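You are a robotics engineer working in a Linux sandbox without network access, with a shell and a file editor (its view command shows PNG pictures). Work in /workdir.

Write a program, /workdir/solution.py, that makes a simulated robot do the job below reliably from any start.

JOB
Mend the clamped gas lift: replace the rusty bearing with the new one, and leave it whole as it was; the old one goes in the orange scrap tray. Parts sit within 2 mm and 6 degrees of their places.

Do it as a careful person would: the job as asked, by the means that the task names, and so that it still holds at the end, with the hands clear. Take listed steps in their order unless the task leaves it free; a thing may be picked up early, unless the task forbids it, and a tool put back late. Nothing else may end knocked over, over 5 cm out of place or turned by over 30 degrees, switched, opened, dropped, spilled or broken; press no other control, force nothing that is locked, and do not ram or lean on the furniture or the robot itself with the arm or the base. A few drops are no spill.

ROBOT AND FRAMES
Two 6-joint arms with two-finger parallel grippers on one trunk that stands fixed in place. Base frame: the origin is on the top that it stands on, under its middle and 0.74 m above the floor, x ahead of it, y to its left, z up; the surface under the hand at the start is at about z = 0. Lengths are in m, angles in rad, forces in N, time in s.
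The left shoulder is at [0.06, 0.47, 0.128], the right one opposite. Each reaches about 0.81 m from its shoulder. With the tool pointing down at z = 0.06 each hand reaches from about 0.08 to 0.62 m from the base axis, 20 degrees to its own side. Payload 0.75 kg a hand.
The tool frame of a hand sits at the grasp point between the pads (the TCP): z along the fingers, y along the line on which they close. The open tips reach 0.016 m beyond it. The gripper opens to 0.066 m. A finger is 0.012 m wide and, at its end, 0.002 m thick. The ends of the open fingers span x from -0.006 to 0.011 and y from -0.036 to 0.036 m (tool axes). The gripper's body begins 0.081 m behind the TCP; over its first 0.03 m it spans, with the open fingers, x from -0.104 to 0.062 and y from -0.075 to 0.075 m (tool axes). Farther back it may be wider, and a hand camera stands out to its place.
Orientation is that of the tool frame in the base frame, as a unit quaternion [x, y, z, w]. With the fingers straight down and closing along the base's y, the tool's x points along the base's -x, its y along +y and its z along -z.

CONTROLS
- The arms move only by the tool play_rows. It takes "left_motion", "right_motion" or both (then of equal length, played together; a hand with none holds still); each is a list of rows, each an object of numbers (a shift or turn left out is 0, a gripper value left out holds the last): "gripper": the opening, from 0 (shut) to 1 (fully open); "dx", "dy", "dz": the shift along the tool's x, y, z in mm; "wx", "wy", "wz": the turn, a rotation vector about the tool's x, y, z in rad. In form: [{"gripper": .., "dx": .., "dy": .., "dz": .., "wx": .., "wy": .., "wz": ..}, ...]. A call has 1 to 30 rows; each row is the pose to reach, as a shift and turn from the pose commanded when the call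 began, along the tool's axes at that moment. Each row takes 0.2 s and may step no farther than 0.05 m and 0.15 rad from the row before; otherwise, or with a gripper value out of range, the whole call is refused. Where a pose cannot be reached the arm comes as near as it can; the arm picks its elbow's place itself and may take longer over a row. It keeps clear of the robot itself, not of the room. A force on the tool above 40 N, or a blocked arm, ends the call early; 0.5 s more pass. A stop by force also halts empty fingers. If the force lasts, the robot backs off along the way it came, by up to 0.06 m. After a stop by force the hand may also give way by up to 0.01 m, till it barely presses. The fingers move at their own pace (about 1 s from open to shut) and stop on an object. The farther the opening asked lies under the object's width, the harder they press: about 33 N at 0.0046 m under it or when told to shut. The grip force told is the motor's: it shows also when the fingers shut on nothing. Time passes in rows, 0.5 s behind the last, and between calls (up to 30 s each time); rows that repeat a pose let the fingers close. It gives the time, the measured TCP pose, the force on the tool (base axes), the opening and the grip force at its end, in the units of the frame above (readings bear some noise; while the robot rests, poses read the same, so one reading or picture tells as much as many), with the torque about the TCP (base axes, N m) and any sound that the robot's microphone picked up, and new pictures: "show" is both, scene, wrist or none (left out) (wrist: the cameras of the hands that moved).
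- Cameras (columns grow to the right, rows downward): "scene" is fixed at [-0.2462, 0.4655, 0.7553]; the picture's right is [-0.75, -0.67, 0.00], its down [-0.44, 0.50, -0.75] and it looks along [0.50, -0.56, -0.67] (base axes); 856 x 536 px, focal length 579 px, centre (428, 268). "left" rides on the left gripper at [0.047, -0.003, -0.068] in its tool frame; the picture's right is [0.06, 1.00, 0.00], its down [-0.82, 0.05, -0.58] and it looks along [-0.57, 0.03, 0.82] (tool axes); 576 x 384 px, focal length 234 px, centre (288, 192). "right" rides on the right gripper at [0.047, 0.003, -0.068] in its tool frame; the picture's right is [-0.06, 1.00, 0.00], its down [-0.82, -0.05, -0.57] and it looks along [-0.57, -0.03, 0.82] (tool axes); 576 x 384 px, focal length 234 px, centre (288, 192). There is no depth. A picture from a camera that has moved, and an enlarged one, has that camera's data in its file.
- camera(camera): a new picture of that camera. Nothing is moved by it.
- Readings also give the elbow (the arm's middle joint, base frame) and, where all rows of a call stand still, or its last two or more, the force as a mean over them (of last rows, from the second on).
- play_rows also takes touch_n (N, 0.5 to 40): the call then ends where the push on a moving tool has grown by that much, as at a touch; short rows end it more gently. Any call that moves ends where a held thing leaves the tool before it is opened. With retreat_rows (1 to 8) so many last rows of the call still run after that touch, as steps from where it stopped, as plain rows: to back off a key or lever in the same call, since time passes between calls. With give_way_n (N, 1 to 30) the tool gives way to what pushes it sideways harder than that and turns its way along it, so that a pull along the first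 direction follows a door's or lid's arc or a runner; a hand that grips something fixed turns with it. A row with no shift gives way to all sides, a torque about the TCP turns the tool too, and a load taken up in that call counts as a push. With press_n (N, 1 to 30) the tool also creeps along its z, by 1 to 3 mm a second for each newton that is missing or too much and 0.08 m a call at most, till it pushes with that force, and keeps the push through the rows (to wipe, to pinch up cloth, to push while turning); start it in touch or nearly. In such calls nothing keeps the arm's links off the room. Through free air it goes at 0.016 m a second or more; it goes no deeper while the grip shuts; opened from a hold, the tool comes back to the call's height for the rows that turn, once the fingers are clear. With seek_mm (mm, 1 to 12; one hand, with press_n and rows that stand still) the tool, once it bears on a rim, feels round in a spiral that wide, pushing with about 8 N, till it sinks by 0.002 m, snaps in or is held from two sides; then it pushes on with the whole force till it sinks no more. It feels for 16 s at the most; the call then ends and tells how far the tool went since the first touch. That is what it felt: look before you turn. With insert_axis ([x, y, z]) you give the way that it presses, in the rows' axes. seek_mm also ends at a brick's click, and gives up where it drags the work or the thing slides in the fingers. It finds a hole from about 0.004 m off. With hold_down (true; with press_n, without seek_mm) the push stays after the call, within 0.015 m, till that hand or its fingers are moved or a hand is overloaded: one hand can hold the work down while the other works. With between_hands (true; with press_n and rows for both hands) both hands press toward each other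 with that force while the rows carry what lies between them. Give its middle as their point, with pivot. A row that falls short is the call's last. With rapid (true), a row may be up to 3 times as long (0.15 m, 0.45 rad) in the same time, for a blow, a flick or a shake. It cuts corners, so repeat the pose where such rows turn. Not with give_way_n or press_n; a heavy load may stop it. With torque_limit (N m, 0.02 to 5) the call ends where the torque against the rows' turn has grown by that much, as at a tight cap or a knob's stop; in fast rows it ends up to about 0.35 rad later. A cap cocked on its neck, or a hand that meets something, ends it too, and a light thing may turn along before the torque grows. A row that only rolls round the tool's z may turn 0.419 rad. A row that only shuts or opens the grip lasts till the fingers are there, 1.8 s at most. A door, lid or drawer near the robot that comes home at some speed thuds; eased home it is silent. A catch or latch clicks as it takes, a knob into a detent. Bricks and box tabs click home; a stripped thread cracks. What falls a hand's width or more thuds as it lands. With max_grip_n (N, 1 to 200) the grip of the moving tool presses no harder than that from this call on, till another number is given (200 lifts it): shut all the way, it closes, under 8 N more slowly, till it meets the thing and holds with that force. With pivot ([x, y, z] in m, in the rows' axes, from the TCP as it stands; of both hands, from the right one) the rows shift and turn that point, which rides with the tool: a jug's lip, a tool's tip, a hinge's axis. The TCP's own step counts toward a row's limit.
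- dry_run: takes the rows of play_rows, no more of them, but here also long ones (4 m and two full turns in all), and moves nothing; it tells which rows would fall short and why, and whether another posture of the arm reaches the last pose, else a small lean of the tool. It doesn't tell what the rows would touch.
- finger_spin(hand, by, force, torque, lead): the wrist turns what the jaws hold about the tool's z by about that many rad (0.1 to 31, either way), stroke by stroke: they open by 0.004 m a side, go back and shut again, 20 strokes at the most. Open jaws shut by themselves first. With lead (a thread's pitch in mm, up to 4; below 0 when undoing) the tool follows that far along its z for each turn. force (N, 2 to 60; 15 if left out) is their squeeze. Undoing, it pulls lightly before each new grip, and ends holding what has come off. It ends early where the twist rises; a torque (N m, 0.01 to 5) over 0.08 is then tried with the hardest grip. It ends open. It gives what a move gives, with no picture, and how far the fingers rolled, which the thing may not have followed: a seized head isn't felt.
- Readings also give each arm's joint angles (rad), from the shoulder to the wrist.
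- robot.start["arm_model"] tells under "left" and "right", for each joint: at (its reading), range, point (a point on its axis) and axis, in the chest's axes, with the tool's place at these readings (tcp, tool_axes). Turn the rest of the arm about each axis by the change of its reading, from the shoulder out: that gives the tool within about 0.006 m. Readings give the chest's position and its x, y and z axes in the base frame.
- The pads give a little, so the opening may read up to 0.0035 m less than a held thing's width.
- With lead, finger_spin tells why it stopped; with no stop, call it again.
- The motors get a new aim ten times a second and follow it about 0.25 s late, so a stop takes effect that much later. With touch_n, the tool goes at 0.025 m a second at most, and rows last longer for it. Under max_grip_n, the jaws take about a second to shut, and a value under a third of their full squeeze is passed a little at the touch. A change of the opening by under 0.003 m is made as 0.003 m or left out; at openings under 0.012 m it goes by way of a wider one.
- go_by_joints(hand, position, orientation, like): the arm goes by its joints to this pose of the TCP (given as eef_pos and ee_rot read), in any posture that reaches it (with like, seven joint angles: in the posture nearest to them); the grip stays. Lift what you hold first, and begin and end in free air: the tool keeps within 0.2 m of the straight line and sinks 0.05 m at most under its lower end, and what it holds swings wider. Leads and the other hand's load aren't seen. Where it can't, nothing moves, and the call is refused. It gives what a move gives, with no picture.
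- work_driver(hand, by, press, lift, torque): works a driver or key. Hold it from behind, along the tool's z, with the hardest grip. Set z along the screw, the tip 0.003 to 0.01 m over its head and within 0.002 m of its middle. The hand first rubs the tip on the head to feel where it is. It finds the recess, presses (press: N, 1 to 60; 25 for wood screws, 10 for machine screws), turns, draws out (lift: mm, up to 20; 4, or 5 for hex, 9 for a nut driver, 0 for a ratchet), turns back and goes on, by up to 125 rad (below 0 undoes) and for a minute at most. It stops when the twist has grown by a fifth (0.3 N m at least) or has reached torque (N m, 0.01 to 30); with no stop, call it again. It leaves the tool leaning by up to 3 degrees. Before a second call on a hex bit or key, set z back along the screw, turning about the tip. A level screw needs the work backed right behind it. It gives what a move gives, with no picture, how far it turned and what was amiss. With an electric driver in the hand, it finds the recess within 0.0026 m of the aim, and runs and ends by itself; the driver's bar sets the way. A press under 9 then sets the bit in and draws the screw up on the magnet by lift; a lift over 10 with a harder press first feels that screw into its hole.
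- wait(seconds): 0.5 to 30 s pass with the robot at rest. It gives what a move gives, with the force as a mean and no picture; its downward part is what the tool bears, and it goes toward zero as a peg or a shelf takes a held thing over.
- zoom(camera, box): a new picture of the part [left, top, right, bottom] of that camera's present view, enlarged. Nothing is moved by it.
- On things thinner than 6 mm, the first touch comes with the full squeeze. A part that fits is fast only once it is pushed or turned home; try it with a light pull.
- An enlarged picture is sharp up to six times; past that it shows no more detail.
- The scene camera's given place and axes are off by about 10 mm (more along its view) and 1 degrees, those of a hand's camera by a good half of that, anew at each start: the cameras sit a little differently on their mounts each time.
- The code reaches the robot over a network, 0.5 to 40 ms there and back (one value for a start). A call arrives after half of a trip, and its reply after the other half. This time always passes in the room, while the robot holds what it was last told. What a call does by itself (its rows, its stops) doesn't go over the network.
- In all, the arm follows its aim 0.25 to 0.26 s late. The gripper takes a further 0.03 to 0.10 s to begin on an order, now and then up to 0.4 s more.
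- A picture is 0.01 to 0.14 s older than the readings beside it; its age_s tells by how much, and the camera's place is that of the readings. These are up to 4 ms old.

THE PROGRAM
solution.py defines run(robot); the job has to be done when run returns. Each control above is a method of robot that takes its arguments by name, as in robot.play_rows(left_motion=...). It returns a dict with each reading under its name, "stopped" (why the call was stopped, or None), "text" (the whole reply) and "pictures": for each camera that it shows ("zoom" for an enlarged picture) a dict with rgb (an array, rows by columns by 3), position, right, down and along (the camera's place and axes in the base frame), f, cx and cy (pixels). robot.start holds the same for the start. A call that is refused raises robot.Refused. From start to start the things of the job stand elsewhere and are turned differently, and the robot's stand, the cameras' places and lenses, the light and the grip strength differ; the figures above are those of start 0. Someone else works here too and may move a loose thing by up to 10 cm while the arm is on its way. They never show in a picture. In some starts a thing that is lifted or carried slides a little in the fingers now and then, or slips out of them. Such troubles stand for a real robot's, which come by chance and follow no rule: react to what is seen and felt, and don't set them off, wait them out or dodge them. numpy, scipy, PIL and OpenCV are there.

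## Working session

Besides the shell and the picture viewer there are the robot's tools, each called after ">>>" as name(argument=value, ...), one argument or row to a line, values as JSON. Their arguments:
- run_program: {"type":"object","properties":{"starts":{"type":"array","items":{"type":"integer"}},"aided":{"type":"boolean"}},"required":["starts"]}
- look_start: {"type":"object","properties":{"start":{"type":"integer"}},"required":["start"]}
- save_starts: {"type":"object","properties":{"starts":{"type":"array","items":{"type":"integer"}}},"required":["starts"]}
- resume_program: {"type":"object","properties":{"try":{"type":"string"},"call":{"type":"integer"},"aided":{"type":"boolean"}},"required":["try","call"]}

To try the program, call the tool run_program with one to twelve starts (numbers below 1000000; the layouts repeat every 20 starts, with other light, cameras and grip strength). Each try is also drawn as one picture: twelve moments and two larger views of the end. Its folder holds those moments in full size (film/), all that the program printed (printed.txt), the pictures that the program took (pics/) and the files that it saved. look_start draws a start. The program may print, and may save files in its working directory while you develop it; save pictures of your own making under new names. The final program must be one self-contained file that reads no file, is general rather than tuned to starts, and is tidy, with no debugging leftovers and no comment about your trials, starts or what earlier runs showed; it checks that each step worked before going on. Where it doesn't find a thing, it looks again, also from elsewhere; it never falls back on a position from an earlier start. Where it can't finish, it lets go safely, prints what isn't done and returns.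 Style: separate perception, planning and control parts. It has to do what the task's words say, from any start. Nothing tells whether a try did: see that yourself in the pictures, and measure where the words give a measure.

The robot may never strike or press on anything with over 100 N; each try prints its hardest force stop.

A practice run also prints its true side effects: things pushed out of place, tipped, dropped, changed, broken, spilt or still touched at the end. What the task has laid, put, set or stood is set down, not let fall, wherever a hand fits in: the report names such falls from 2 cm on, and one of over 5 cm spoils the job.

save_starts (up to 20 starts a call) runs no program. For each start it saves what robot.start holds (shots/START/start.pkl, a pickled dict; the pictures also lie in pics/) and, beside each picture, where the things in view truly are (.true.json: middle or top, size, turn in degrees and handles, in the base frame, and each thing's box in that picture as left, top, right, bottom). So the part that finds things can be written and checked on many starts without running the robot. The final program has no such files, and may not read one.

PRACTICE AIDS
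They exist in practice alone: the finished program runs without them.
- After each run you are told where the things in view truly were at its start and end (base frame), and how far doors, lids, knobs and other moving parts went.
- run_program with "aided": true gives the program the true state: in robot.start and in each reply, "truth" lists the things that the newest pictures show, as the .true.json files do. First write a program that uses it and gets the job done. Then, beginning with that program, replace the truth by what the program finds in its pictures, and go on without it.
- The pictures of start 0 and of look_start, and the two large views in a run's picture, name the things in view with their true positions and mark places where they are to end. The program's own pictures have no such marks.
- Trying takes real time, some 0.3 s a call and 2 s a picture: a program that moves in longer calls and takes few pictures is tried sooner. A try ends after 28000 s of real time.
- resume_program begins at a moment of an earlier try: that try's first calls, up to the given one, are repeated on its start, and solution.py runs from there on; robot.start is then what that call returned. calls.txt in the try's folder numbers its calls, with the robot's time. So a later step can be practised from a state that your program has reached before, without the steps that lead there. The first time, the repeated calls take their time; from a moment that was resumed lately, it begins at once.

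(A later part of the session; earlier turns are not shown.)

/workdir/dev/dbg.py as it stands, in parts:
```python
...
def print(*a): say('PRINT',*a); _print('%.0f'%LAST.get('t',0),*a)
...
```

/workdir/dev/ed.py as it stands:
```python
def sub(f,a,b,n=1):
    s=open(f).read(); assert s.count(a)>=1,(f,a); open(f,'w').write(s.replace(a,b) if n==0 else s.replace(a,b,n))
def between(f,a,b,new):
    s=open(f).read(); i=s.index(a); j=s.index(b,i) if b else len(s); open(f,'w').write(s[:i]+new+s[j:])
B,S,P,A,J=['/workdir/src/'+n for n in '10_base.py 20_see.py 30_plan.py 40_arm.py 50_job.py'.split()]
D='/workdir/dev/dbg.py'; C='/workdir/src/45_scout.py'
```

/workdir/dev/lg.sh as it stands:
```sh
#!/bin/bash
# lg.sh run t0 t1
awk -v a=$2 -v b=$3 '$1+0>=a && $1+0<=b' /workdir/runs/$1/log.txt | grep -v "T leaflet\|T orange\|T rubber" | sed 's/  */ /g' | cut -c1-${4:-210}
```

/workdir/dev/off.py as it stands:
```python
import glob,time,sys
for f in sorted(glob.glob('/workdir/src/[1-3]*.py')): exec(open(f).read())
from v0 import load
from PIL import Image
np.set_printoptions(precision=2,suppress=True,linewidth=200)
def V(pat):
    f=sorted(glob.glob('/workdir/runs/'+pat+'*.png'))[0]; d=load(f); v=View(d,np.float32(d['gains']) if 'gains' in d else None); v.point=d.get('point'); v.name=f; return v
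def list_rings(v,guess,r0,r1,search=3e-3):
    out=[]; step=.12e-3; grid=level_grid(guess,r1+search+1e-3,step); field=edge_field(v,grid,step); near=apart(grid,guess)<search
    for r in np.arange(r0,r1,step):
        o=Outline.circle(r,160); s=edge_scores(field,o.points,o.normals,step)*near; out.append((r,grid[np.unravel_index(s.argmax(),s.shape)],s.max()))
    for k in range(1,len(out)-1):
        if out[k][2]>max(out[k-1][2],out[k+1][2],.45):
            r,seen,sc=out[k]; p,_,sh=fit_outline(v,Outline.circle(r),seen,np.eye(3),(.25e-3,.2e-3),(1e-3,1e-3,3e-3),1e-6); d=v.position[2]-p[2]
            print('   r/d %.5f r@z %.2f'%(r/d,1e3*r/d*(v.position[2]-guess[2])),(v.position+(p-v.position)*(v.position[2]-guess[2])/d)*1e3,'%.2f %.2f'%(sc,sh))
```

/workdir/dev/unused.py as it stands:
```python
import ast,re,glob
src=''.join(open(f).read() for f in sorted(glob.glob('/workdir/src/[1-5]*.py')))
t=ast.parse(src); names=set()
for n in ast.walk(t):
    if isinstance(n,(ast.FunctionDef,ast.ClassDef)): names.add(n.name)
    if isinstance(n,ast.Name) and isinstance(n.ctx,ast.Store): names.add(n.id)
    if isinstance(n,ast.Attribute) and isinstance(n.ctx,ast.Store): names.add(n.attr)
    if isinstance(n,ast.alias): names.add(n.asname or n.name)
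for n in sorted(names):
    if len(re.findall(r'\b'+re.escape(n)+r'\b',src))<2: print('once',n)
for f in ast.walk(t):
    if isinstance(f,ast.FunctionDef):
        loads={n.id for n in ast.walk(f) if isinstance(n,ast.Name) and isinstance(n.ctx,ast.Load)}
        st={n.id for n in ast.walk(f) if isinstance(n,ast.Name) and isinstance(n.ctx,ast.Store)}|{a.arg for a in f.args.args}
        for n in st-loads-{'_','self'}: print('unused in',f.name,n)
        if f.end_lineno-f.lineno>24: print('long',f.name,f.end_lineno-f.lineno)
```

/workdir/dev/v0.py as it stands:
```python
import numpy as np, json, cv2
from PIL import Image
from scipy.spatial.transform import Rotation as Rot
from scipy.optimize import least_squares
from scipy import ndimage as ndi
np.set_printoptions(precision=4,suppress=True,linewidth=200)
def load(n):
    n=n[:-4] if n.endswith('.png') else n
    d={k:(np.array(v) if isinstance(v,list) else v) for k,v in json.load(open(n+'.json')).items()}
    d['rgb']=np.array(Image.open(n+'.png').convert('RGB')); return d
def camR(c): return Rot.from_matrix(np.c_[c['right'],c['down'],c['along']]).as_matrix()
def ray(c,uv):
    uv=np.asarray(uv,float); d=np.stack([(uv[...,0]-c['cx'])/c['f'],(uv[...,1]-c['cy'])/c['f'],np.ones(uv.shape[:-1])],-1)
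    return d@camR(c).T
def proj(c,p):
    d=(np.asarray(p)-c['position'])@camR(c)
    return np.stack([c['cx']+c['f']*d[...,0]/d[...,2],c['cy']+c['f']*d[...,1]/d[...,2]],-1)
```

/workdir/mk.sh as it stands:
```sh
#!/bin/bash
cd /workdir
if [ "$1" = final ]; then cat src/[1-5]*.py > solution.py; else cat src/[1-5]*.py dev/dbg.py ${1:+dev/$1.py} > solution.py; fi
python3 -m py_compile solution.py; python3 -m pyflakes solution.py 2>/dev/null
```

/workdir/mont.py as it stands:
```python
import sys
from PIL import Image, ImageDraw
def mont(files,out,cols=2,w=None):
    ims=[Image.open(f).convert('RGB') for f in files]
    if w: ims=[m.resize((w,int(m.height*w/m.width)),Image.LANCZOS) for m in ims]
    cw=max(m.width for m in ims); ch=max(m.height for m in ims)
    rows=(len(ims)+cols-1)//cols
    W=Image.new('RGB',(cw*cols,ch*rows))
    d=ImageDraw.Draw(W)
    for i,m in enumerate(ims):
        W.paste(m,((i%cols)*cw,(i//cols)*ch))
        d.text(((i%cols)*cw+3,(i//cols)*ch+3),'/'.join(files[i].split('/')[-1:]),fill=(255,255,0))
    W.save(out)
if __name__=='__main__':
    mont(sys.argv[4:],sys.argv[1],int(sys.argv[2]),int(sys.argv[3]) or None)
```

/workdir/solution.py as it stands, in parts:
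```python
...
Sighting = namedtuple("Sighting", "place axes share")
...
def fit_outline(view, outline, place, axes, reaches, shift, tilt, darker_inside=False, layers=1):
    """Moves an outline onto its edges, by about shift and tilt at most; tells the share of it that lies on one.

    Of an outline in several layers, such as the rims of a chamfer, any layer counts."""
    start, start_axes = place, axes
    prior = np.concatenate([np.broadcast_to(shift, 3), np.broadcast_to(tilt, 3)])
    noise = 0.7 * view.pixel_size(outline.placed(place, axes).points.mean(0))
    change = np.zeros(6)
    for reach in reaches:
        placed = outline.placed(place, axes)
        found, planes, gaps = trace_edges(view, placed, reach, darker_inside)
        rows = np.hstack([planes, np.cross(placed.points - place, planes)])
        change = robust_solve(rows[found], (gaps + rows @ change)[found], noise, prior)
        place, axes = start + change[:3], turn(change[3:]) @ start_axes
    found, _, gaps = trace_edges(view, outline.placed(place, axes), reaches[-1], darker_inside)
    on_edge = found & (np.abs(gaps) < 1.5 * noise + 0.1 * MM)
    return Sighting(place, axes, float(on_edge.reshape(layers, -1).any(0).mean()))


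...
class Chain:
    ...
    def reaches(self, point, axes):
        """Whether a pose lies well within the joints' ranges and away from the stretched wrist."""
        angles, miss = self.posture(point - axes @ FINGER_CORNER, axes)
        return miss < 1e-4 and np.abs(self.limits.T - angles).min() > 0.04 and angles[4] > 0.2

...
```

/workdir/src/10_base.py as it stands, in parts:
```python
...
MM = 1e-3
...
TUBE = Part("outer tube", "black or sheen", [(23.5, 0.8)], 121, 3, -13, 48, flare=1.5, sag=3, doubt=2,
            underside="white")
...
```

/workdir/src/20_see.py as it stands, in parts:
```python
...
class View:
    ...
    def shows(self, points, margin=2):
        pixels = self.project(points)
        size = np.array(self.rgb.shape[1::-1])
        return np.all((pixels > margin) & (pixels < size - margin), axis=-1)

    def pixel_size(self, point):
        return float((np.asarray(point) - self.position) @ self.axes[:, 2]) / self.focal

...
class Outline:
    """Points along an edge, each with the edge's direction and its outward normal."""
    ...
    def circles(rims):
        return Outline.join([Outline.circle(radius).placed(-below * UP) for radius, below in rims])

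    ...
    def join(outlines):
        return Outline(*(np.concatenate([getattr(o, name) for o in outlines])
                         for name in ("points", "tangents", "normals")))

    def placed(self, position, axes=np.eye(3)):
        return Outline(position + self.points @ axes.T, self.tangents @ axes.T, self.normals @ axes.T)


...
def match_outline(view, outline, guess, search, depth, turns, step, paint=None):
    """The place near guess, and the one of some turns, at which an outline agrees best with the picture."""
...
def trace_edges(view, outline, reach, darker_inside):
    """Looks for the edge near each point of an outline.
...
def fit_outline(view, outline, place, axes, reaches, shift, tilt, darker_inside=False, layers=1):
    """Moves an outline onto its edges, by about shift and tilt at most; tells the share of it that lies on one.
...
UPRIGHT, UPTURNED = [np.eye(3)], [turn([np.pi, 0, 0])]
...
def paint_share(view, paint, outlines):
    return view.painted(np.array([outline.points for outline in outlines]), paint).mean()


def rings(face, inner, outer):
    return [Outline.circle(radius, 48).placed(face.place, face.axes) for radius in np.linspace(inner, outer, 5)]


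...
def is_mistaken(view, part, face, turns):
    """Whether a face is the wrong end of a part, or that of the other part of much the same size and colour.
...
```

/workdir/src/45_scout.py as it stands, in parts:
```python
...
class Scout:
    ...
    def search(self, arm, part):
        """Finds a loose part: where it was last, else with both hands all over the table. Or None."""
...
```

```bash
cd /workdir; dev/lg.sh 038_start100 440 479 260 | grep -v "pic \|seated\|0.171\] tilt" | tail -32; dev/lg.sh 038_start106 425 442 260 | grep -v "pic \|seated\|0.171\] tilt" | tail -12;  dev/lg.sh 038_start111 505 525 260 | grep -v "pic \|seated\|0.171\] tilt" | tail -12
```

```text
 442.1 #293 sink False [[-0.1 -0.7 1.2 F-1] [-0.7 -0.6 -0.1 F-2] [1.0 -0.1 2.5 F-2] [-0.7 -0.4 0.5 F-1] [-1.2 0.1 1.0 F-2] [0.6 0.0 1.2 F-2] [-1.0 -0.7 -0.1 F1] [-0.4 0.4 0.6 F0] [-2.0 -0.2 -3.0 F5] [-2.1 -0.1 -6.5 F11]] off [ 2.1 0.1 13.1] at [ 485.8 -429.5 -
 444.4 #295 settle 2 [[-2.1 -0.1 2.5] [0.6 -1.0 2.5 F-1] [0.4 -0.3 1.3 F-3]] bias [-0.4 -1.9 2.6]
 447.4 #297 T thrust washer [0.485, -0.43, 0.002] tilt 0
 447.4 #297 grip 27.7 31.5 at [ 483.3 -429. -2. ]
 449.4 #298 T thrust washer [0.486, -0.431, 0.027] tilt 0
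 449.4 #298 pick_up -> 
 449.4 #298 THREAD right
 455.9 #299 T thrust washer [0.211, -0.054, 0.258] tilt 1
 457.7 #300 T thrust washer [0.25, 0.047, 0.264] tilt 1
 457.7 #301 find_part thrust washer [253.7 37.6 259.1] 0.009 0.005 -> <[253.8 38.6 258.6] tilt 0.0 sh 0.97>
 457.7 #301 check_grip right -> [ 2.9 -0.1 -2.7]
 459.6 #302 T thrust washer [0.248, 0.049, 0.216] tilt 1
 460.7 #303 T thrust washer [0.248, 0.049, 0.219] tilt 1
 461.9 #304 T thrust washer [0.251, 0.05, 0.218] tilt 1
 461.9 #304 settle 3 [[0.5 2.7 -47.1] [1.9 1.3 0.5 F-5] [1.7 0.8 -2.9 F-4] [-0.5 0.4 -1.4 F-0]] bias [ 0.9 -1. 0.8]
 461.9 #305 find_part thrust washer [254.9 39.7 213.6] 0.009 0.005 -> <[255. 40.6 212.7] tilt 0.0 sh 0.97>
 461.9 #305 check_grip right -> [ 2.7 -0.1 -2.6]
 463.6 #306 T thrust washer [0.249, 0.05, 0.212] tilt 1
 464.7 #307 T thrust washer [0.249, 0.051, 0.212] tilt 1
 465.8 #308 T thrust washer [0.249, 0.05, 0.213] tilt 1
 467.0 #309 T thrust washer [0.25, 0.05, 0.212] tilt 1
 467.0 #309 settle 4 [[-0.7 0.6 -6.2] [1.0 0.1 -0.0 F-1] [0.8 -0.2 -0.5 F-3] [0.9 -0.1 -0.6 F-4] [-0.1 0.2 -0.0 F-4]] bias [ 1.8 -0.9 0.4]
 468.6 #310 T thrust washer [0.25, 0.05, 0.208] tilt 1
 470.2 #311 T thrust washer [0.25, 0.05, 0.206] tilt 1
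 471.9 #312 T thrust washer [0.25, 0.051, 0.206] tilt 11
 471.9 #312 sink True [[-0.1 0.5 0.4 F-2] [-0.4 0.2 -1.9 F-1] [-0.1 -0.9 -4.6 F-0]] off [0.1 0.9 4.6] at [254.4 41.1 196.5] F [-2.1, -5.5, -0.4]
 473.9 #313 T thrust washer [0.25, 0.051, 0.205] tilt 16
 476.8 #314 T thrust washer [0.25, 0.051, 0.204] tilt 32
 476.8 #314 sink False [[0.1 -1.1 -6.6 F7] [-0.1 -0.9 -11.8 F3]] off [ 0.1 0.9 24.3] at [254.5 41.1 194.2] F [-3.1, -3.7, 2.8]
 478.0 #315 T thrust washer [0.25, 0.051, 0.204] tilt 30
 433.8 #284 best_stance left [ 494.7 -442.3 12.4] 0.038 [ 0. 0. 1000.] -> inf None
 439.2 #287 find_part thrust washer [ 494.7 -442.3 16.9] 0.030 0.020 -> <[ 495.2 -441.9 11.5] tilt 0.0 sh 0.86>
 439.2 #287 HOVER right thrust washer [ 495.2 -441.9 11.5] az24/30 0.008
 440.8 #288 T thrust washer [0.569, -0.421, 0.002] tilt 0
 440.8 #288 settle 1 [[-0.1 1.7 -51.8] [-0.9 1.7 -1.2 F-0]] bias [-0.2 0. 0.5]
 440.8 #289 find_part thrust washer [ 495.2 -441.9 11.5] 0.008 0.008 -> None
 440.8 #289 PRINT Trying to put on the thrust washer: it isn't where it should be
 440.8 #289 RECOVER thrust washer
 440.8 #289 MOUNT thrust washer
 440.8 #289 FETCH right thrust washer
 440.8 #289 SEARCH right thrust washer
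 440.8 #289 LOOK_OVER right thrust washer [ 494.7 -442.3 16.9]
 516.0 #348 best_stance left [ 402.7 -446.2 -1.7] 0.034 [ 0. 0. 1000.] -> inf None
 521.9 #351 find_part cushion ring [ 402.7 -446.2 3.3] 0.030 0.020 -> <[ 403.3 -440.7 4.7] tilt 0.0 sh 1.00>
 521.9 #351 HOVER right cushion ring [ 403.3 -440.7 4.7] az24/30 0.008
 523.6 #352 T cushion ring [0.462, -0.415, 0.004] tilt 0
 523.6 #352 settle 1 [[2.2 5.6 -46.2] [-0.0 0.1 -2.4 F0]] bias [ 0.2 -0.5 0.2]
 523.6 #353 find_part cushion ring [ 403.3 -440.7 4.7] 0.008 0.008 -> None
 523.6 #353 PRINT Trying to put on the cushion ring: it isn't where it should be
 523.6 #353 RECOVER cushion ring
 523.6 #353 MOUNT cushion ring
 523.6 #353 FETCH right cushion ring
 523.6 #353 SEARCH right cushion ring
 523.6 #353 LOOK_OVER right cushion ring [ 402.7 -446.2 3.3]
```

```bash
cd /workdir; dev/lg.sh 038_start110 570 596 240 | grep -v "seated\|T thrust\|T cush\|T new" | tail -22; echo; dev/lg.sh 038_start109 615 640 240 | grep -v "pic \|seated\|T thrust\|T cush\|T new" | tail -14
```

```text
 571.1 #386 pick_up -> 
 571.1 #386 THREAD right
 576.7 #387 T outer tube [0.298, 0.002, 0.298] tilt 0
 576.7 #388 pic 82 at [302.5 -13.3 304.5]
 576.7 #388 find_part outer tube [302.8 -12.5 352.7] 0.009 0.005 -> <[303. -10.1 353.9] tilt 0.0 sh 0.68>
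 576.7 #388 check_grip right -> [ 27.3 0.2 -41.3]
 578.2 #389 T outer tube [0.299, 0.001, 0.272] tilt 1
 578.2 #389 settle 1 [[1.2 -1.4 -22.7] [0.1 -0.9 2.3 F-3]] bias [-0.1 -0.3 1.9]
 580.4 #390 T outer tube [0.299, 0.0, 0.256] tilt 1
 582.3 #391 T outer tube [0.299, 0.0, 0.241] tilt 1
 584.2 #392 T outer tube [0.3, 0.0, 0.227] tilt 1
 586.1 #393 T outer tube [0.3, -0.001, 0.211] tilt 0
 588.1 #394 T outer tube [0.3, -0.001, 0.197] tilt 1
 590.0 #395 T outer tube [0.298, -0.002, 0.182] tilt 1
 591.9 #396 T outer tube [0.3, -0.001, 0.169] tilt 2
 593.9 #397 T outer tube [0.299, -0.001, 0.158] tilt 2
 593.9 #397 sink True [[-0.4 -0.5 1.3 F-1] [-0.5 -0.3 1.3 F1] [-0.3 -0.0 1.0 F-4] [-1.2 0.2 1.7 F2] [-0.5 0.2 0.4 F-3] [0.9 1.2 0.2 F-6] [0.1 1.6 -1.3 F-3] [0.7 1.2 -1.1 F-3]] off [-0.7 -1.2 1.1] at [303. -15.9 164.8] F [1.5, 0.5, -3.0]
 593.9 #398 pic 83 at [302.7 -16.8 164.3]
 593.9 #398 find_part outer tube [303. -15.9 212.8] 0.009 0.005 -> None
 593.9 #398 PRINT Trying to put on the outer tube: it doesn't sit squarely in the fingers
 593.9 #398 RECOVER outer tube
 593.9 #398 LAY_ASIDE right

 623.2 #428 sink False [[-0.2 -1.3 0.6 F-1] [-1.0 -1.3 0.4 F-1] [-0.5 -0.5 -0.5 F0] [0.2 -1.4 0.5 F1] [0.4 0.2 -0.2 F-1] [-0.7 0.1 -0.2 F0] [-1.4 -0.3 -3.3 F8] [-1.6 -0.2 -6.8 F14]] off [ 1.6 0.2 10.7] at [ 446. -521.2 -1.3] F [-11.7, 2.8, 
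 629.0 #433 settle 5 [[-1.6 -0.2 2.5] [1.4 0.6 1.2 F-4] [1.4 0.6 1.0 F0] [1.5 0.8 1.1 F-1] [1.2 0.1 0.9 F-1] [0.3 -0.2 0.5 F1]] bias [1.1 0.7 2.9]
 632.0 #435 grip 21.2 30.0 at [ 445.8 -520.8 -0.6]
 634.1 #436 T brass washer [0.45, -0.521, 0.026] tilt 0
 634.1 #436 pick_up -> 
 634.1 #436 THREAD right
 636.5 #437 !! play_rows {'stopped': 'stopped in row 7 (right hand): the held thing left the tool; the commanded pose is now the measured one', 'heard': 'thud'}
 636.5 #437 T brass washer [0.454, -0.52, 0.002] tilt 0
 637.2 #438 PRINT Trying to put on the brass washer: it has slipped out of the fingers
 637.2 #438 RECOVER brass washer
 640.0 #440 LOOK_ON_ROD right brass washer
```

```bash
cd /workdir; python3 mont.py m.png 2 600 runs/038_start110/082*.png runs/038_start110/083*.png; grep -h "find_part outer tube.* 0.009 0.005" runs/03[58]_*/log.txt | sed 's/.*-> //; s/.*sh //; s/>//' | sort | uniq -c | tr '\n' ' ' | sed 's/  */ /g'
```

```text
 3 0.68 2 0.70 1 0.71 1 0.73 1 0.75 3 0.76 3 0.77 2 0.78 4 0.79 2 0.80 5 0.81 7 0.82 6 0.83 6 0.84 3 0.85 3 0.86 1 0.89 3 0.90 2 0.91 4 0.92 3 0.93 1 0.94 2 0.95 2 0.96 1 None 
```

View /workdir/m.png

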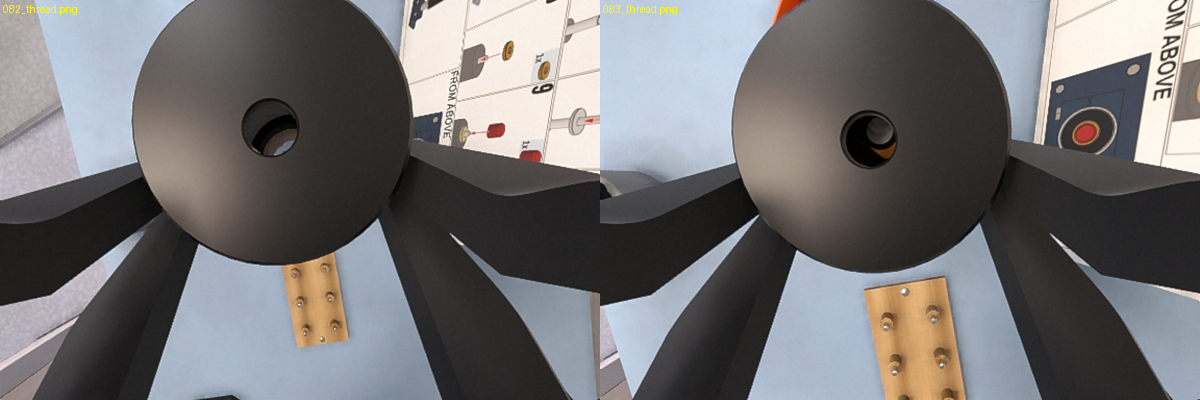

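```bash
cd /workdir; cat > dev/t_tube.py <<'E'
exec(open('/workdir/dev/off.py').read())
import re
def detail(v,part,guess,search,depth):
    outline,radius=Outline.circles(part.rims),part.rims[0][0]
    step=max(1.3*v.pixel_size(guess),.16e-3)
    top,axes=match_outline(v,outline,guess,search,depth,UPRIGHT,step,part.paint)
    seen=fit_outline(v,outline,top,axes,(2*step,1.5*step,1.5*step),(MM,MM,.3*depth),1e-6,layers=len(part.rims))
    inside=paint_share(v,part.paint,rings(seen,.5*radius,.92*radius)); outside=paint_share(v,part.paint,rings(seen,1.15*part.radius,1.4*part.radius))
    shown=v.shows(outline.placed(seen.place).points).mean()
    return seen,'step %.2f top %s seen %s share %.2f in %.2f out %.2f shown %.2f mist %s'%(step*1e3,top*1e3,seen.place*1e3,seen.share,inside,outside,shown,is_mistaken(v,part,seen,UPRIGHT))
if __name__=='__main__':
  for n,g in (('082',[302.8,-12.5,352.7]),('083',[303.,-15.9,212.8])):
    v=V('038_start110/'+n); seen,s=detail(v,TUBE,np.array(g)*1e-3,.009,.005); print(s)
    o=Outline.circles(TUBE.rims).placed(seen.place); f,_,gaps=trace_edges(v,o,.5e-3,False); print(' '.join('%.1f'%(g*1e3) if a else '-' for a,g in zip(f[::2],gaps[::2])), 'tol',1e3*(1.05*v.pixel_size(seen.place)+1e-4))
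E
python3 dev/t_tube.py
```

```text
step 0.23 top [302.89  -9.93 353.51] seen [303.05 -10.1  353.87] share 0.68 in 0.84 out 0.25 shown 0.82 mist False
-0.0 -0.0 0.1 -0.0 -0.1 -0.1 - - - - - - - - - 0.0 0.0 0.0 -0.0 -0.0 0.0 0.0 0.0 0.0 -0.3 -0.2 -0.3 -0.3 -0.4 -0.4 -0.0 -0.0 -0.0 -0.0 -0.0 0.0 0.0 0.0 0.0 0.0 -0.0 0.0 0.1 -0.5 - 0.0 - 0.0 tol 0.2789243327797682
step 0.23 top [302.6  -14.61 213.2 ] seen [302.89 -14.37 213.34] share 0.57 in 0.84 out 0.22 shown 0.84 mist False
0.1 0.1 0.0 -0.0 -0.0 -0.1 -0.1 - - - - - - - 0.0 0.0 -0.0 -0.0 -0.0 0.0 0.0 0.1 0.1 0.1 -0.1 -0.0 -0.0 0.3 0.0 0.0 0.4 0.4 - - - - - - - - - - - -0.0 -0.1 0.3 0.3 0.2 tol 0.28094678922082994
```

```bash
cd /workdir; cat > dev/entry.py <<'E'
import glob,re,sys,collections
out=collections.defaultdict(list)
for f in sorted(sum((glob.glob('/workdir/runs/%s_*/log.txt'%r) for r in sys.argv[1:]),[])):
    part=None; state=0; T={}
    for l in open(f):
        m=re.search(r' T (.*) \[(.*)\] tilt (\d+)',l)
        if m:
            c=eval(m[2])
            if not(m[1]=='thrust washer' and c[2]<.174 and c[2]>.168): T[m[1]]=(c,int(m[3]))
        m=re.search(r'MOUNT (.*)',l)
        if m: part=m[1].strip(); state=0
        if 'THREAD' in l: state=1
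        if state and 'check_grip' in l: state+=1; grip=l.split('->')[1].strip()
        if state>=3 and ' sink ' in l:
            off=[float(x) for x in re.search(r'off \[([^\]]*)\]',l)[1].split()]
            out[part].append((off[2],f.split('/')[-2],T.get(part,(0,-1))[1],l.split()[0])); state=-1 if off[2]<5.5 else 2
            if state<0: state=0
for p,v in out.items():
    v.sort(); print(p,len(v),'median %.1f'%v[len(v)//2][0],[(a,b.replace('_start','/'),c) for a,b,c,t in v[-5:]])
E
python3 dev/entry.py 030 031 033 035 038
```

```text
new bearing 24 median 0.0 [(1.3, '038/105', 1), (1.3, '038/110', 1), (1.8, '035/72', 3), (2.4, '035/67', 1), (2.5, '035/60', 0)]
thrust washer 24 median 1.4 [(2.5, '038/102', 1), (4.0, '035/69', 1), (4.5, '035/79', 19), (4.6, '038/100', 11), (5.4, '035/75', 1)]
cushion ring 23 median 0.8 [(1.7, '038/109', 5), (2.7, '035/72', 1), (2.8, '038/111', 2), (3.0, '038/106', 1), (3.7, '038/102', 4)]
outer tube 23 median 2.1 [(7.3, '035/67', 0), (7.3, '038/100', 0), (7.5, '035/71', 0), (7.5, '038/103', 0), (8.0, '038/104', 0)]
brass washer 23 median 1.3 [(2.2, '035/63', 1), (2.4, '038/102', 0), (2.8, '035/64', 1), (2.9, '035/67', 1), (3.1, '038/111', 0)]
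retaining cap 23 median 1.6 [(2.2, '035/63', 1), (2.4, '038/106', 1), (2.6, '035/79', 1), (4.8, '038/100', 1), (5.3, '038/101', 1)]
```

```bash
cd /workdir; show(){ awk -v p="MOUNT $2" 'index($0,p){on=1} on&&/THREAD/{t=1} t&&/check_grip/{c++} c>=2{print} c>=2&&/HOVER/{exit}' runs/$1/log.txt | grep "T $2\|sink\|settle\|check_grip" | grep -v "0.171\]" | sed 's/  */ /g; s/T outer tube/T/; s/T thrust washer/T/' | cut -c1-200 | cut -d' ' -f4- | tr '\n' '|'; echo; echo; }; show 038_start104 "outer tube"; show 035_start71 "outer tube"; show 035_start79 "thrust washer"; show 035_start75 "thrust washer"; show 035_start69 "thrust washer"
```

```text
check_grip right -> [ 24.9 -0.1 -41.1]|T [0.3, -0.05, 0.156] tilt 1|T [0.3, -0.05, 0.155] tilt 1|T [0.3, -0.05, 0.152] tilt 0|T [0.301, -0.05, 0.153] tilt 1|T [0.301, -0.05, 0.153] tilt 0|settle 5 [[-0.0 1.6 -9.1] [0.8 1.0 -4.8 F-3] [0.7 0.8 -2.8 F-4] [0.5 1.0 -0.1 F-6] [0.0 0.5 -1.0 F-3] [-0.0 0.4 -1.1 F-3]] bias [0. 1.4 0.3]|T [0.301, -0.049, 0.153] tilt 1|T [0.301, -0.049, 0.147] tilt 1|T [0.3, -0.049, 0.146] tilt 0|sink True [[-0.2 -0.4 -3.5 F0] [0.1 -0.8 -1.6 F-1] [0.7 -0.3 -3.9 F4] [0.6 -0.4 -8.0 F8]] off [-0.6 0.4 8. ] at [298.4 -52.4 157.1] F [-5.0, -6.8, 8.3]|sink False [[0.7 -0.4 -6.9 F1] [0.6 -1.2 -12.7 F6]] off [-0.6 1.2 14.7] at [298.5 -51.6 155.9] F [-4.5, -7.6, 5.8]|T [0.301, -0.05, 0.133] tilt 1|

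check_grip right -> [ 25.7 0.2 -41. ]|T [0.301, -0.101, 0.153] tilt 1|T [0.301, -0.101, 0.154] tilt 1|T [0.301, -0.1, 0.154] tilt 1|T [0.301, -0.099, 0.155] tilt 0|T [0.301, -0.099, 0.154] tilt 0|T [0.3, -0.1, 0.153] tilt 0|settle 7 [[0.4 0.5 -9.1] [0.1 1.1 -1.3 F-6] [0.3 0.8 -1.7 F-5] [0.3 0.6 -1.8 F-3] [0.1 0.6 -2.0 F-3] [-0.0 -0.5 -2.4 F-0] [-0.0 -0.7 -2.0 F-1] [0.3 -0.0 -0.4 F-3]] bias [ 0.9 0.9 -0.8]|T [0.301, -0.1, 0.148] tilt 0|T [0.301, -0.099, 0.146] tilt 0|sink True [[0.3 -0.6 0.5 F-5] [0.1 -1.0 -1.1 F-1] [0.2 -1.1 -4.6 F-1] [0.8 -1.0 -7.5 F6]] off [-0.8 1. 7.5] at [ 299.1 -104.7 156.8] F [-4.7, -7.7, 6.2]|T [0.3, -0.1, 0.141] tilt 0|T [0.3, -0.099, 0.133] tilt 1|sink True [[0.8 -0.4 -1.6 F-2] [1.0 -0.9 -1.4 F3] [1.1 -0.9 -2.9 F1]] off [-1.1 0.9 2.9] at [ 298.8 -104.8 144.2] F [-2.9, -2.8, 1.0]|T [0.301, -0.1, 0.133] tilt 0|

check_grip right -> [ 2.2 -0.1 -2.3]|T [0.3, 0.0, 0.214] tilt 1|T [0.299, -0.001, 0.209] tilt 1|T [0.3, -0.001, 0.212] tilt 1|T [0.299, -0.002, 0.21] tilt 1|T [0.3, -0.001, 0.211] tilt 1|T [0.3, -0.001, 0.21] tilt 1|T [0.3, -0.002, 0.209] tilt 1|settle 8 [[0.9 -0.1 -4.3] [-0.3 -1.2 -2.9 F0] [0.7 -0.3 2.8 F-2] [1.0 -0.2 2.2 F-1] [-0.2 -0.5 -0.6 F1] [0.7 0.9 1.6 F-4] [-1.0 0.3 1.0 F2] [-0.7 0.3 1.4 F3] [-0.2 1.3 1.9 F1]] bias [ 0. -|T [0.299, -0.001, 0.207] tilt 1|T [0.3, 0.0, 0.205] tilt 1|T [0.3, 0.0, 0.203] tilt 19|sink True [[0.4 0.5 -1.9 F-1] [-0.4 -0.6 -3.0 F-3] [-0.4 -0.5 -4.5 F1]] off [0.4 0.5 4.5] at [299. -4.7 208. ] F [1.3, 2.2, 0.8]|T [0.3, 0.0, 0.197] tilt 16|sink False [[-0.5 -0.2 -6.5 F0] [-0.7 -0.3 -7.4 F0]] off [ 0.7 0.3 19.9] at [299.3 -4.9 201.4] F [-0.3, 1.3, 0.2]|T [0.3, 0.0, 0.181] tilt 2|

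check_grip right -> [ 4.7 -0. -1.3]|T [0.302, -0.101, 0.211] tilt 1|T [0.3, -0.1, 0.212] tilt 1|T [0.3, -0.1, 0.172] tilt 1|T [0.299, -0.101, 0.211] tilt 1|T [0.3, -0.102, 0.211] tilt 1|T [0.3, -0.1, 0.172] tilt 1|T [0.301, -0.101, 0.212] tilt 1|T [0.302, -0.099, 0.213] tilt 1|T [0.3, -0.1, 0.172] tilt 1|T [0.302, -0.1, 0.212] tilt 1|settle 8 [[-1.6 -0.2 -3.6] [-0.7 0.5 0.8 F2] [0.7 0.2 -0.2 F-1] [1.5 0.7 0.3 F-3] [0.6 1.4 0.2 F-3] [0.2 0.9 -0.2 F-3] [-0.7 0.4 -1.0 F-3] [-0.6 -1.3 -1.7 F-1] [-0.8 0.0 -0.0 F-1]] bias [-|T [0.301, -0.1, 0.209] tilt 1|T [0.3, -0.1, 0.172] tilt 1|T [0.301, -0.1, 0.206] tilt 1|T [0.3, -0.1, 0.206] tilt 1|sink True [[-0.1 -0.8 -0.7 F-2] [0.1 -1.0 -2.1 F2] [0.3 -1.1 -5.4 F0]] off [-0.3 1.1 5.4] at [ 303.7 -114.9 196.7] F [-3.1, -2.6, 0.1]|T [0.3, -0.1, 0.172] tilt 1|T [0.3, -0.1, 0.199] tilt 1|T [0.3, -0.1, 0.191] tilt 1|T [0.3, -0.1, 0.172] tilt 1|T [0.3, -0.1, 0.184] tilt 1|T [0.3, -0.1, 0.181] tilt 1|sink True [[1.0 -0.4 0.1 F-2] [0.9 -0.3 0.4 F-3] [1.0 -0.5 0.9 F-1] [0.9 -1.2 -3.1 F1]] off [-0.9 1.2 3.1] at [ 303.1 -114.8 172.5] F [-1.9, -0.9, 1.2]|T [0.3, -0.1, 0.182] tilt 1|

check_grip right -> [ 3.5 -0.1 -2.2]|T [0.249, -0.101, 0.215] tilt 0|T [0.25, -0.1, 0.213] tilt 1|T [0.25, -0.1, 0.172] tilt 1|T [0.249, -0.101, 0.211] tilt 1|T [0.249, -0.1, 0.211] tilt 0|T [0.25, -0.1, 0.172] tilt 1|T [0.249, -0.1, 0.212] tilt 0|T [0.249, -0.1, 0.211] tilt 0|T [0.25, -0.1, 0.172] tilt 1|T [0.248, -0.1, 0.211] tilt 1|T [0.249, -0.101, 0.211] tilt 1|settle 8 [[1.2 1.3 -4.9] [0.2 0.4 -3.8 F-3] [-0.3 0.4 -1.5 F-1] [-0.2 0.8 0.5 F-1] [0.6 -0.4 0.3 F-3] [0.4 -0.6 0.1 F-1] [0.6 -0.3 0.3 F-2] [0.7 0.6 0.4 F-0] [0.1 0.5 0.2 F-1]] bias [0.7 0|T [0.25, -0.1, 0.172] tilt 1|T [0.248, -0.101, 0.208] tilt 0|T [0.25, -0.1, 0.206] tilt 1|T [0.25, -0.1, 0.172] tilt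 1|T [0.25, -0.1, 0.205] tilt 1|sink True [[0.7 0.6 -0.2 F-4] [-0.8 -0.7 -2.0 F2] [-0.6 0.1 -4.0 F1]] off [ 0.6 -0.1 4. ] at [ 248.9 -105.7 204.4] F [0.2, 0.1, 0.9]|T [0.25, -0.1, 0.199] tilt 0|T [0.25, -0.1, 0.172] tilt 1|T [0.25, -0.1, 0.193] tilt 0|T [0.25, -0.1, 0.185] tilt 0|T [0.25, -0.1, 0.181] tilt 0|sink True [[-0.3 -0.0 -1.6 F-0] [-0.6 0.2 -2.3 F1] [-0.2 -0.5 -1.0 F-0] [-0.6 -0.7 -2.8 F2]] off [0.6 0.7 2.8] at [ 248.9 -104.9 181.2] F [1.4, 1.2, 2.2]|T [0.25, -0.1, 0.181] tilt 1|
```

```bash
cd /workdir; python3 - <<'E'
import sys; sys.path.insert(0,'/workdir/dev')
from ed import *
sub(S,"""    found, _, gaps = trace_edges(view, outline.placed(place, axes), reaches[-1], darker_inside)
    on_edge = found & (np.abs(gaps) < 1.5 * noise + 0.1 * MM)
    return Sighting(place, axes, float(on_edge.reshape(layers, -1).any(0).mean()))
""","""    placed = outline.placed(place, axes)
    found, _, gaps = trace_edges(view, placed, reaches[-1], darker_inside)
    on_edge = (found & (np.abs(gaps) < 1.5 * noise + 0.1 * MM)).reshape(layers, -1).any(0)
    return Sighting(place, axes, float(on_edge.mean() / max(view.shows(placed.points).mean(), 0.8)))
""")
sub(S,"""    Of an outline in several layers, such as the rims of a chamfer, any layer counts.""",
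"""    Of an outline in several layers, such as the rims of a chamfer, any layer counts. Up to a fifth of it may lie
    outside the picture without loss.""")
E
python3 dev/t_tube.py | grep step; ./mk.sh final; python3 dev/unused.py; awk 'length>120{print FILENAME": "FNR": "length}' src/*.py; grep -n "print(" solution.py
```

```text
step 0.23 top [302.89  -9.93 353.51] seen [303.05 -10.1  353.87] share 0.82 in 0.84 out 0.25 shown 0.82 mist False
step 0.23 top [302.6  -14.61 213.2 ] seen [302.89 -14.37 213.34] share 0.68 in 0.84 out 0.22 shown 0.84 mist False
1533:                print(f"Trying to {name}: {mishap}")
1559:                print(f"Stopped: {failure}. Not done: {', '.join(name for name, _, _ in steps[done:])}.")
1561:        print("The lift is mended, and the rusty bearing lies in the tray.")
```

>>> run_program(
  starts=[212,213,214,215,216,217,218,219,220,221,222,223],
  aided=false,
)

```text
start 212: the program ran to its end; ended at 751 s after 485 calls; force stops 0; side effects: none; picture: runs/039_start212/film.png
truly, at the start (base frame, m): new bearing middle [0.256, -0.184, 0.01], turned -95.0 degrees; outer tube middle [0.3, 0.0, 0.133], turned -90.0 degrees; brass washer middle [0.3, 0.0, 0.196], turned -90.0 degrees; retaining cap middle [0.3, 0.0, 0.207], turned -90.0 degrees; orange scrap tray top [0.216, 0.164, 0.004], turned -57.0 degrees; leaflet middle [0.482, -0.006, 0.133], turned -81.0 degrees
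truly, at the end (base frame, m): outer tube middle [0.3, 0.0, 0.133], turned -96.0 degrees; brass washer middle [0.3, 0.0, 0.196], turned -77.0 degrees; retaining cap middle [0.3, 0.0, 0.207], turned -98.0 degrees; rusty bearing middle [0.219, 0.16, 0.008], turned -83.0 degrees; orange scrap tray top [0.217, 0.162, 0.004], turned -57.0 degrees; orange scrap tray middle [0.217, 0.162, 0.014], turned -57.0 degrees
The lift is mended, and the rusty bearing lies in the tray.

start 213: the program ran to its end; ended at 771 s after 512 calls; force stops 0; side effects: none; picture: runs/039_start213/film.png
truly, at the start (base frame, m): new bearing middle [0.283, -0.2, 0.01], turned -83.0 degrees; outer tube middle [0.3, 0.0, 0.133], turned -90.0 degrees; brass washer middle [0.3, 0.0, 0.196], turned -90.0 degrees; retaining cap middle [0.3, 0.0, 0.207], turned -90.0 degrees; orange scrap tray top [0.29, 0.212, 0.004], turned -113.0 degrees; orange scrap tray middle [0.29, 0.212, 0.014], turned -113.0 degrees; leaflet middle [0.529, 0.119, 0.133], turned -87.0 degrees
truly, at the end (base frame, m): outer tube middle [0.301, 0.0, 0.133], turned -99.0 degrees; brass washer middle [0.3, 0.0, 0.196], turned -78.0 degrees; retaining cap middle [0.3, 0.0, 0.207], turned -97.0 degrees; rusty bearing middle [0.29, 0.201, 0.008], turned -76.0 degrees; orange scrap tray top [0.29, 0.211, 0.004], turned -113.0 degrees; orange scrap tray middle [0.29, 0.211, 0.014], turned -113.0 degrees; leaflet middle [0.529, 0.119, 0.133], turned -87.0 degrees
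The lift is mended, and the rusty bearing lies in the tray.

start 214: the program ran to its end; ended at 762 s after 507 calls; force stops 0; side effects: none; picture: runs/039_start214/film.png
truly, at the start (base frame, m): new bearing middle [0.189, -0.174, 0.01], turned -79.0 degrees; outer tube middle [0.2, 0.0, 0.133], turned -90.0 degrees; brass washer middle [0.2, 0.0, 0.196], turned -90.0 degrees; retaining cap middle [0.2, 0.0, 0.207], turned -90.0 degrees; orange scrap tray top [0.226, 0.132, 0.004], turned -103.0 degrees; leaflet middle [0.476, 0.052, 0.133], turned -96.0 degrees
truly, at the end (base frame, m): outer tube middle [0.2, 0.001, 0.133], turned -86.0 degrees; brass washer middle [0.2, 0.0, 0.196], turned -93.0 degrees; retaining cap middle [0.2, 0.0, 0.207], turned -85.0 degrees; rusty bearing middle [0.227, 0.129, 0.008], turned -83.0 degrees; orange scrap tray top [0.227, 0.131, 0.004], turned -103.0 degrees; orange scrap tray middle [0.227, 0.131, 0.014], turned -103.0 degrees
The lift is mended, and the rusty bearing lies in the tray.

start 215: the program ran to its end; ended at 771 s after 516 calls; force stops 0; side effects: none; picture: runs/039_start215/film.png
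truly, at the start (base frame, m): new bearing middle [0.255, -0.26, 0.022], turned -90.0 degrees; outer tube middle [0.3, -0.1, 0.133], turned -90.0 degrees; brass washer middle [0.3, -0.1, 0.196], turned -90.0 degrees; retaining cap middle [0.3, -0.1, 0.207], turned -90.0 degrees; orange scrap tray top [0.213, 0.058, 0.004], turned -79.0 degrees; leaflet middle [0.523, -0.142, 0.133], turned -108.0 degrees
truly, at the end (base frame, m): outer tube middle [0.3, -0.1, 0.133], turned -83.0 degrees; brass washer middle [0.3, -0.1, 0.196], turned -84.0 degrees; retaining cap middle [0.3, -0.1, 0.207], turned -89.0 degrees; rusty bearing middle [0.218, 0.054, 0.008], turned -89.0 degrees; orange scrap tray top [0.213, 0.057, 0.004], turned -79.0 degrees; leaflet middle [0.523, -0.142, 0.133], turned -108.0 degrees
Trying to take off the cushion ring: the washer clings to it
The lift is mended, and the rusty bearing lies in the tray.

start 216: the program ran to its end; ended at 2497 s after 1823 calls; force stops 0; side effects: none; picture: runs/039_start216/film.png
truly, at the start (base frame, m): new bearing middle [0.27, -0.227, 0.01], turned -72.0 degrees; outer tube middle [0.3, -0.05, 0.133], turned -90.0 degrees; brass washer middle [0.3, -0.05, 0.196], turned -90.0 degrees; retaining cap middle [0.3, -0.05, 0.207], turned -90.0 degrees; orange scrap tray top [0.224, 0.063, 0.004], turned -115.0 degrees
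truly, at the end (base frame, m): outer tube middle [0.3, -0.049, 0.133], turned -94.0 degrees; brass washer middle [0.3, -0.05, 0.196], turned -90.0 degrees; retaining cap middle [0.3, -0.05, 0.207], turned -98.0 degrees; rusty bearing middle [0.224, 0.059, 0.008], turned -64.0 degrees; orange scrap tray top [0.224, 0.063, 0.004], turned -115.0 degrees
Trying to take off the thrust washer: it has slipped out of the fingers
Trying to put the rusty bearing into the tray: it isn't where it should be
Trying to put the rusty bearing into the tray: it isn't where it should be
Trying to put the rusty bearing into the tray: the fingers missed it
Trying to put the rusty bearing into the tray: it isn't on the table
The lift is mended, and the rusty bearing lies in the tray.

start 217: the program ran to its end; ended at 840 s after 557 calls; force stops 0; side effects: none; picture: runs/039_start217/film.png
truly, at the start (base frame, m): new bearing middle [0.283, -0.203, 0.01], turned -98.0 degrees; outer tube middle [0.3, 0.0, 0.133], turned -90.0 degrees; brass washer middle [0.3, 0.0, 0.196], turned -90.0 degrees; retaining cap middle [0.3, 0.0, 0.207], turned -90.0 degrees; orange scrap tray top [0.164, 0.195, 0.004], turned -86.0 degrees; leaflet middle [0.451, 0.111, 0.133], turned -92.0 degrees; orange scrap tray middle [0.164, 0.195, 0.014], turned -86.0 degrees
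truly, at the end (base frame, m): outer tube middle [0.3, 0.0, 0.133], turned -97.0 degrees; brass washer middle [0.3, 0.0, 0.196], turned -76.0 degrees; retaining cap middle [0.3, 0.0, 0.207], turned -95.0 degrees; rusty bearing middle [0.165, 0.188, 0.008], turned -89.0 degrees; orange scrap tray top [0.164, 0.195, 0.004], turned -86.0 degrees; leaflet middle [0.451, 0.111, 0.133], turned -92.0 degrees; orange scrap tray middle [0.164, 0.195, 0.014], turned -86.0 degrees
Trying to take off the cushion ring: the washer clings to it
Trying to take off the cushion ring: it has slipped out of the fingers
The lift is mended, and the rusty bearing lies in the tray.

start 218: the program ran to its end; ended at 2338 s after 2790 calls; force stops 0; side effects: gl tube on the floor; picture: runs/039_start218/film.png
truly, at the start (base frame, m): new bearing middle [0.255, -0.181, 0.01], turned -82.0 degrees; outer tube middle [0.3, 0.0, 0.133], turned -90.0 degrees; brass washer middle [0.3, 0.0, 0.196], turned -90.0 degrees; retaining cap middle [0.3, 0.0, 0.207], turned -90.0 degrees; orange scrap tray top [0.176, 0.133, 0.004], turned -81.0 degrees; leaflet middle [0.517, 0.013, 0.133], turned -107.0 degrees
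truly, at the end (base frame, m): rubber bumper middle [0.3, 0.0, 0.135], turned -93.0 degrees; thrust washer middle [0.3, 0.0, 0.171], turned -86.0 degrees; new bearing middle [0.3, 0.0, 0.176], turned -61.0 degrees; thrust washer middle [0.3, 0.0, 0.181], turned -121.0 degrees; cushion ring middle [0.3, 0.0, 0.187], turned -76.0 degrees; brass washer middle [0.449, -0.423, 0.002], turned -134.0 degrees; rusty bearing middle [0.176, 0.123, 0.008], turned -93.0 degrees; orange scrap tray top [0.177, 0.13, 0.004], turned -81.0 degrees; leaflet middle [0.566, 0.023, 0.133], turned -100.0 degrees; orange scrap tray middle [0.177, 0.13, 0.014], turned -81.0 degrees
Trying to take off the brass washer: it has slipped out of the fingers
Trying to put on the outer tube: it has slipped out of the fingers
Trying to put on the outer tube: it isn't where it should be
Trying to put on the outer tube: it isn't where it should be
Trying to put on the outer tube: no hand reaches it
Trying to put on the outer tube: it isn't where it should be
Trying to put on the outer tube: right hand out of reach, approached as far as the arm can
Trying to put on the outer tube: right hand out of reach, approached as far as the arm can
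Trying to put on the outer tube: right hand out of reach, approached as far as the arm can
Stopped: 8 attempts have failed. Not done: put on the outer tube, put on the brass washer, put on the retaining cap, withdraw the hands.

start 219: the program ran to its end; ended at 829 s after 553 calls; force stops 0; side effects: none; picture: runs/039_start219/film.png
truly, at the start (base frame, m): new bearing middle [0.285, -0.207, 0.01], turned -99.0 degrees; outer tube middle [0.3, 0.0, 0.133], turned -90.0 degrees; brass washer middle [0.3, 0.0, 0.196], turned -90.0 degrees; retaining cap middle [0.3, 0.0, 0.207], turned -90.0 degrees; orange scrap tray top [0.302, 0.194, 0.004], turned -64.0 degrees; orange scrap tray middle [0.302, 0.194, 0.014], turned -64.0 degrees
truly, at the end (base frame, m): outer tube middle [0.3, 0.001, 0.133], turned -97.0 degrees; brass washer middle [0.3, 0.0, 0.196], turned -75.0 degrees; retaining cap middle [0.3, 0.0, 0.207], turned -98.0 degrees; rusty bearing middle [0.299, 0.189, 0.008], turned -72.0 degrees; orange scrap tray top [0.299, 0.19, 0.004], turned -64.0 degrees; orange scrap tray middle [0.299, 0.19, 0.014], turned -64.0 degrees
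Trying to take off the cushion ring: it has slipped out of the fingers
The lift is mended, and the rusty bearing lies in the tray.

start 220: the program ran to its end; ended at 231 s after 221 calls; force stops 0; side effects: none; picture: runs/039_start220/film.png
truly, at the start (base frame, m): new bearing middle [0.23, -0.131, 0.01], turned -106.0 degrees; outer tube middle [0.25, 0.05, 0.133], turned -90.0 degrees; brass washer middle [0.25, 0.05, 0.196], turned -90.0 degrees; retaining cap middle [0.25, 0.05, 0.207], turned -90.0 degrees; orange scrap tray top [0.119, 0.151, 0.004], turned -100.0 degrees; leaflet middle [0.475, -0.024, 0.133], turned -74.0 degrees; orange scrap tray middle [0.119, 0.151, 0.014], turned -100.0 degrees
truly, at the end (base frame, m): new bearing middle [0.23, -0.131, 0.01], turned -106.0 degrees; outer tube middle [0.25, 0.05, 0.133], turned -90.0 degrees; brass washer middle [0.25, 0.05, 0.196], turned -90.0 degrees; retaining cap middle [0.25, 0.05, 0.207], turned -90.0 degrees; orange scrap tray top [0.119, 0.151, 0.004], turned -100.0 degrees
Trying to find the things: the right camera doesn't show the fingers
Trying to find the things: the right camera doesn't show the fingers
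Trying to find the things: the right camera doesn't show the fingers
Trying to find the things: the right camera doesn't show the fingers
Trying to find the things: the right camera doesn't show the fingers
Trying to find the things: the right camera doesn't show the fingers
Trying to find the things: the right camera doesn't show the fingers
Trying to find the things: the right camera doesn't show the fingers
Stopped: 8 attempts have failed. Not done: find the things, take off the retaining cap, take off the brass washer, take off the outer tube, take off the cushion ring, take off the thrust washer, put the rusty bearing into the tray, put on the new bearing, put on the thrust washer, put on the cushion ring, put on the outer tube, put on the brass washer, put on the retaining cap, withdraw the hands.

start 221: the program ran to its end; ended at 742 s after 496 calls; force stops 0; side effects: none; picture: runs/039_start221/film.png
truly, at the start (base frame, m): new bearing middle [0.284, -0.262, 0.01], turned -87.0 degrees; outer tube middle [0.3, -0.1, 0.133], turned -90.0 degrees; brass washer middle [0.3, -0.1, 0.196], turned -90.0 degrees; retaining cap middle [0.3, -0.1, 0.207], turned -90.0 degrees; orange scrap tray top [0.225, 0.099, 0.004], turned -59.0 degrees; leaflet middle [0.552, -0.043, 0.133], turned -72.0 degrees
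truly, at the end (base frame, m): outer tube middle [0.3, -0.1, 0.133], turned -98.0 degrees; brass washer middle [0.3, -0.1, 0.196], turned -78.0 degrees; retaining cap middle [0.3, -0.1, 0.207], turned -100.0 degrees; rusty bearing middle [0.225, 0.093, 0.008], turned -85.0 degrees; orange scrap tray top [0.226, 0.097, 0.004], turned -59.0 degrees
Trying to put on the brass washer: it isn't where it should be
The lift is mended, and the rusty bearing lies in the tray.

start 222: the program ran to its end; ended at 864 s after 577 calls; force stops 0; side effects: none; picture: runs/039_start222/film.png
truly, at the start (base frame, m): new bearing middle [0.205, -0.21, 0.022], turned -90.0 degrees; outer tube middle [0.25, -0.05, 0.133], turned -90.0 degrees; brass washer middle [0.25, -0.05, 0.196], turned -90.0 degrees; retaining cap middle [0.25, -0.05, 0.207], turned -90.0 degrees; orange scrap tray top [0.203, 0.181, 0.004], turned -62.0 degrees; orange scrap tray middle [0.203, 0.181, 0.014], turned -62.0 degrees
truly, at the end (base frame, m): outer tube middle [0.25, -0.05, 0.133], turned -95.0 degrees; brass washer middle [0.25, -0.05, 0.196], turned -74.0 degrees; retaining cap middle [0.25, -0.05, 0.207], turned -96.0 degrees; rusty bearing middle [0.198, 0.173, 0.008], turned -90.0 degrees; orange scrap tray top [0.202, 0.179, 0.004], turned -62.0 degrees; orange scrap tray middle [0.202, 0.179, 0.014], turned -62.0 degrees
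Trying to put on the thrust washer: it has slipped out of the fingers
Trying to put on the thrust washer: it has slipped out of the fingers
The lift is mended, and the rusty bearing lies in the tray.

start 223: the program ran to its end; ended at 835 s after 548 calls; force stops 0; side effects: none; picture: runs/039_start223/film.png
truly, at the start (base frame, m): new bearing middle [0.287, -0.206, 0.015], turned -99.0 degrees; outer tube middle [0.3, 0.0, 0.133], turned -90.0 degrees; brass washer middle [0.3, 0.0, 0.196], turned -90.0 degrees; retaining cap middle [0.3, 0.0, 0.207], turned -90.0 degrees; orange scrap tray top [0.316, 0.17, 0.004], turned -65.0 degrees; orange scrap tray middle [0.316, 0.17, 0.014], turned -65.0 degrees
truly, at the end (base frame, m): outer tube middle [0.301, 0.0, 0.133], turned -94.0 degrees; brass washer middle [0.3, 0.0, 0.196], turned -90.0 degrees; retaining cap middle [0.3, 0.0, 0.207], turned -94.0 degrees; rusty bearing middle [0.324, 0.167, 0.008], turned -65.0 degrees; orange scrap tray top [0.318, 0.168, 0.004], turned -65.0 degrees; orange scrap tray middle [0.318, 0.168, 0.014], turned -65.0 degrees
Trying to put on the new bearing: the fingers missed it
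The lift is mended, and the rusty bearing lies in the tray.
```

```bash
cd /workdir; cp solution.py old/final_039.py; ls runs/039_start220 runs/039_start220/pics | head -40 | tr '\n' ' '; echo; head -c 1500 runs/039_start220/calls.txt | cut -c1-100 | head -40 | tail -18
```

```text
runs/039_start220: calls.txt film film.png pics printed.txt solution.py  runs/039_start220/pics: 000_left.json 000_left.png 000_right.json 000_right.png 000_scene.json 000_scene.png 003_left.json 003_left.png 004_zoom.json 004_zoom.png 007_zoom.json 007_zoom.png 009_zoom.json 009_zoom.png 010_zoom.json 010_zoom.png 011_zoom.json 011_zoom.png 012_zoom.json 012_zoom.png 014_zoom.json 014_zoom.png 015_zoom.json 015_zoom.png 016_zoom.json 016_zoom.png 017_zoom.json 017_zoom.png 018_left.json 018_left.png 021_left.json 
23 25.5 s go_by_joints
24 28.2 s play_rows
25 28.3 s camera
26 28.3 s zoom
27 30.0 s play_rows
28 30.0 s camera
29 30.1 s zoom
30 31.9 s play_rows
31 31.9 s camera
32 32.0 s zoom
33 33.2 s go_by_joints
34 36.0 s play_rows
35 36.0 s camera
36 36.1 s zoom
37 41.5 s play_rows
38 41.5 s zoom
39 43.1 s play_rows
40 43.1 s zoom
```

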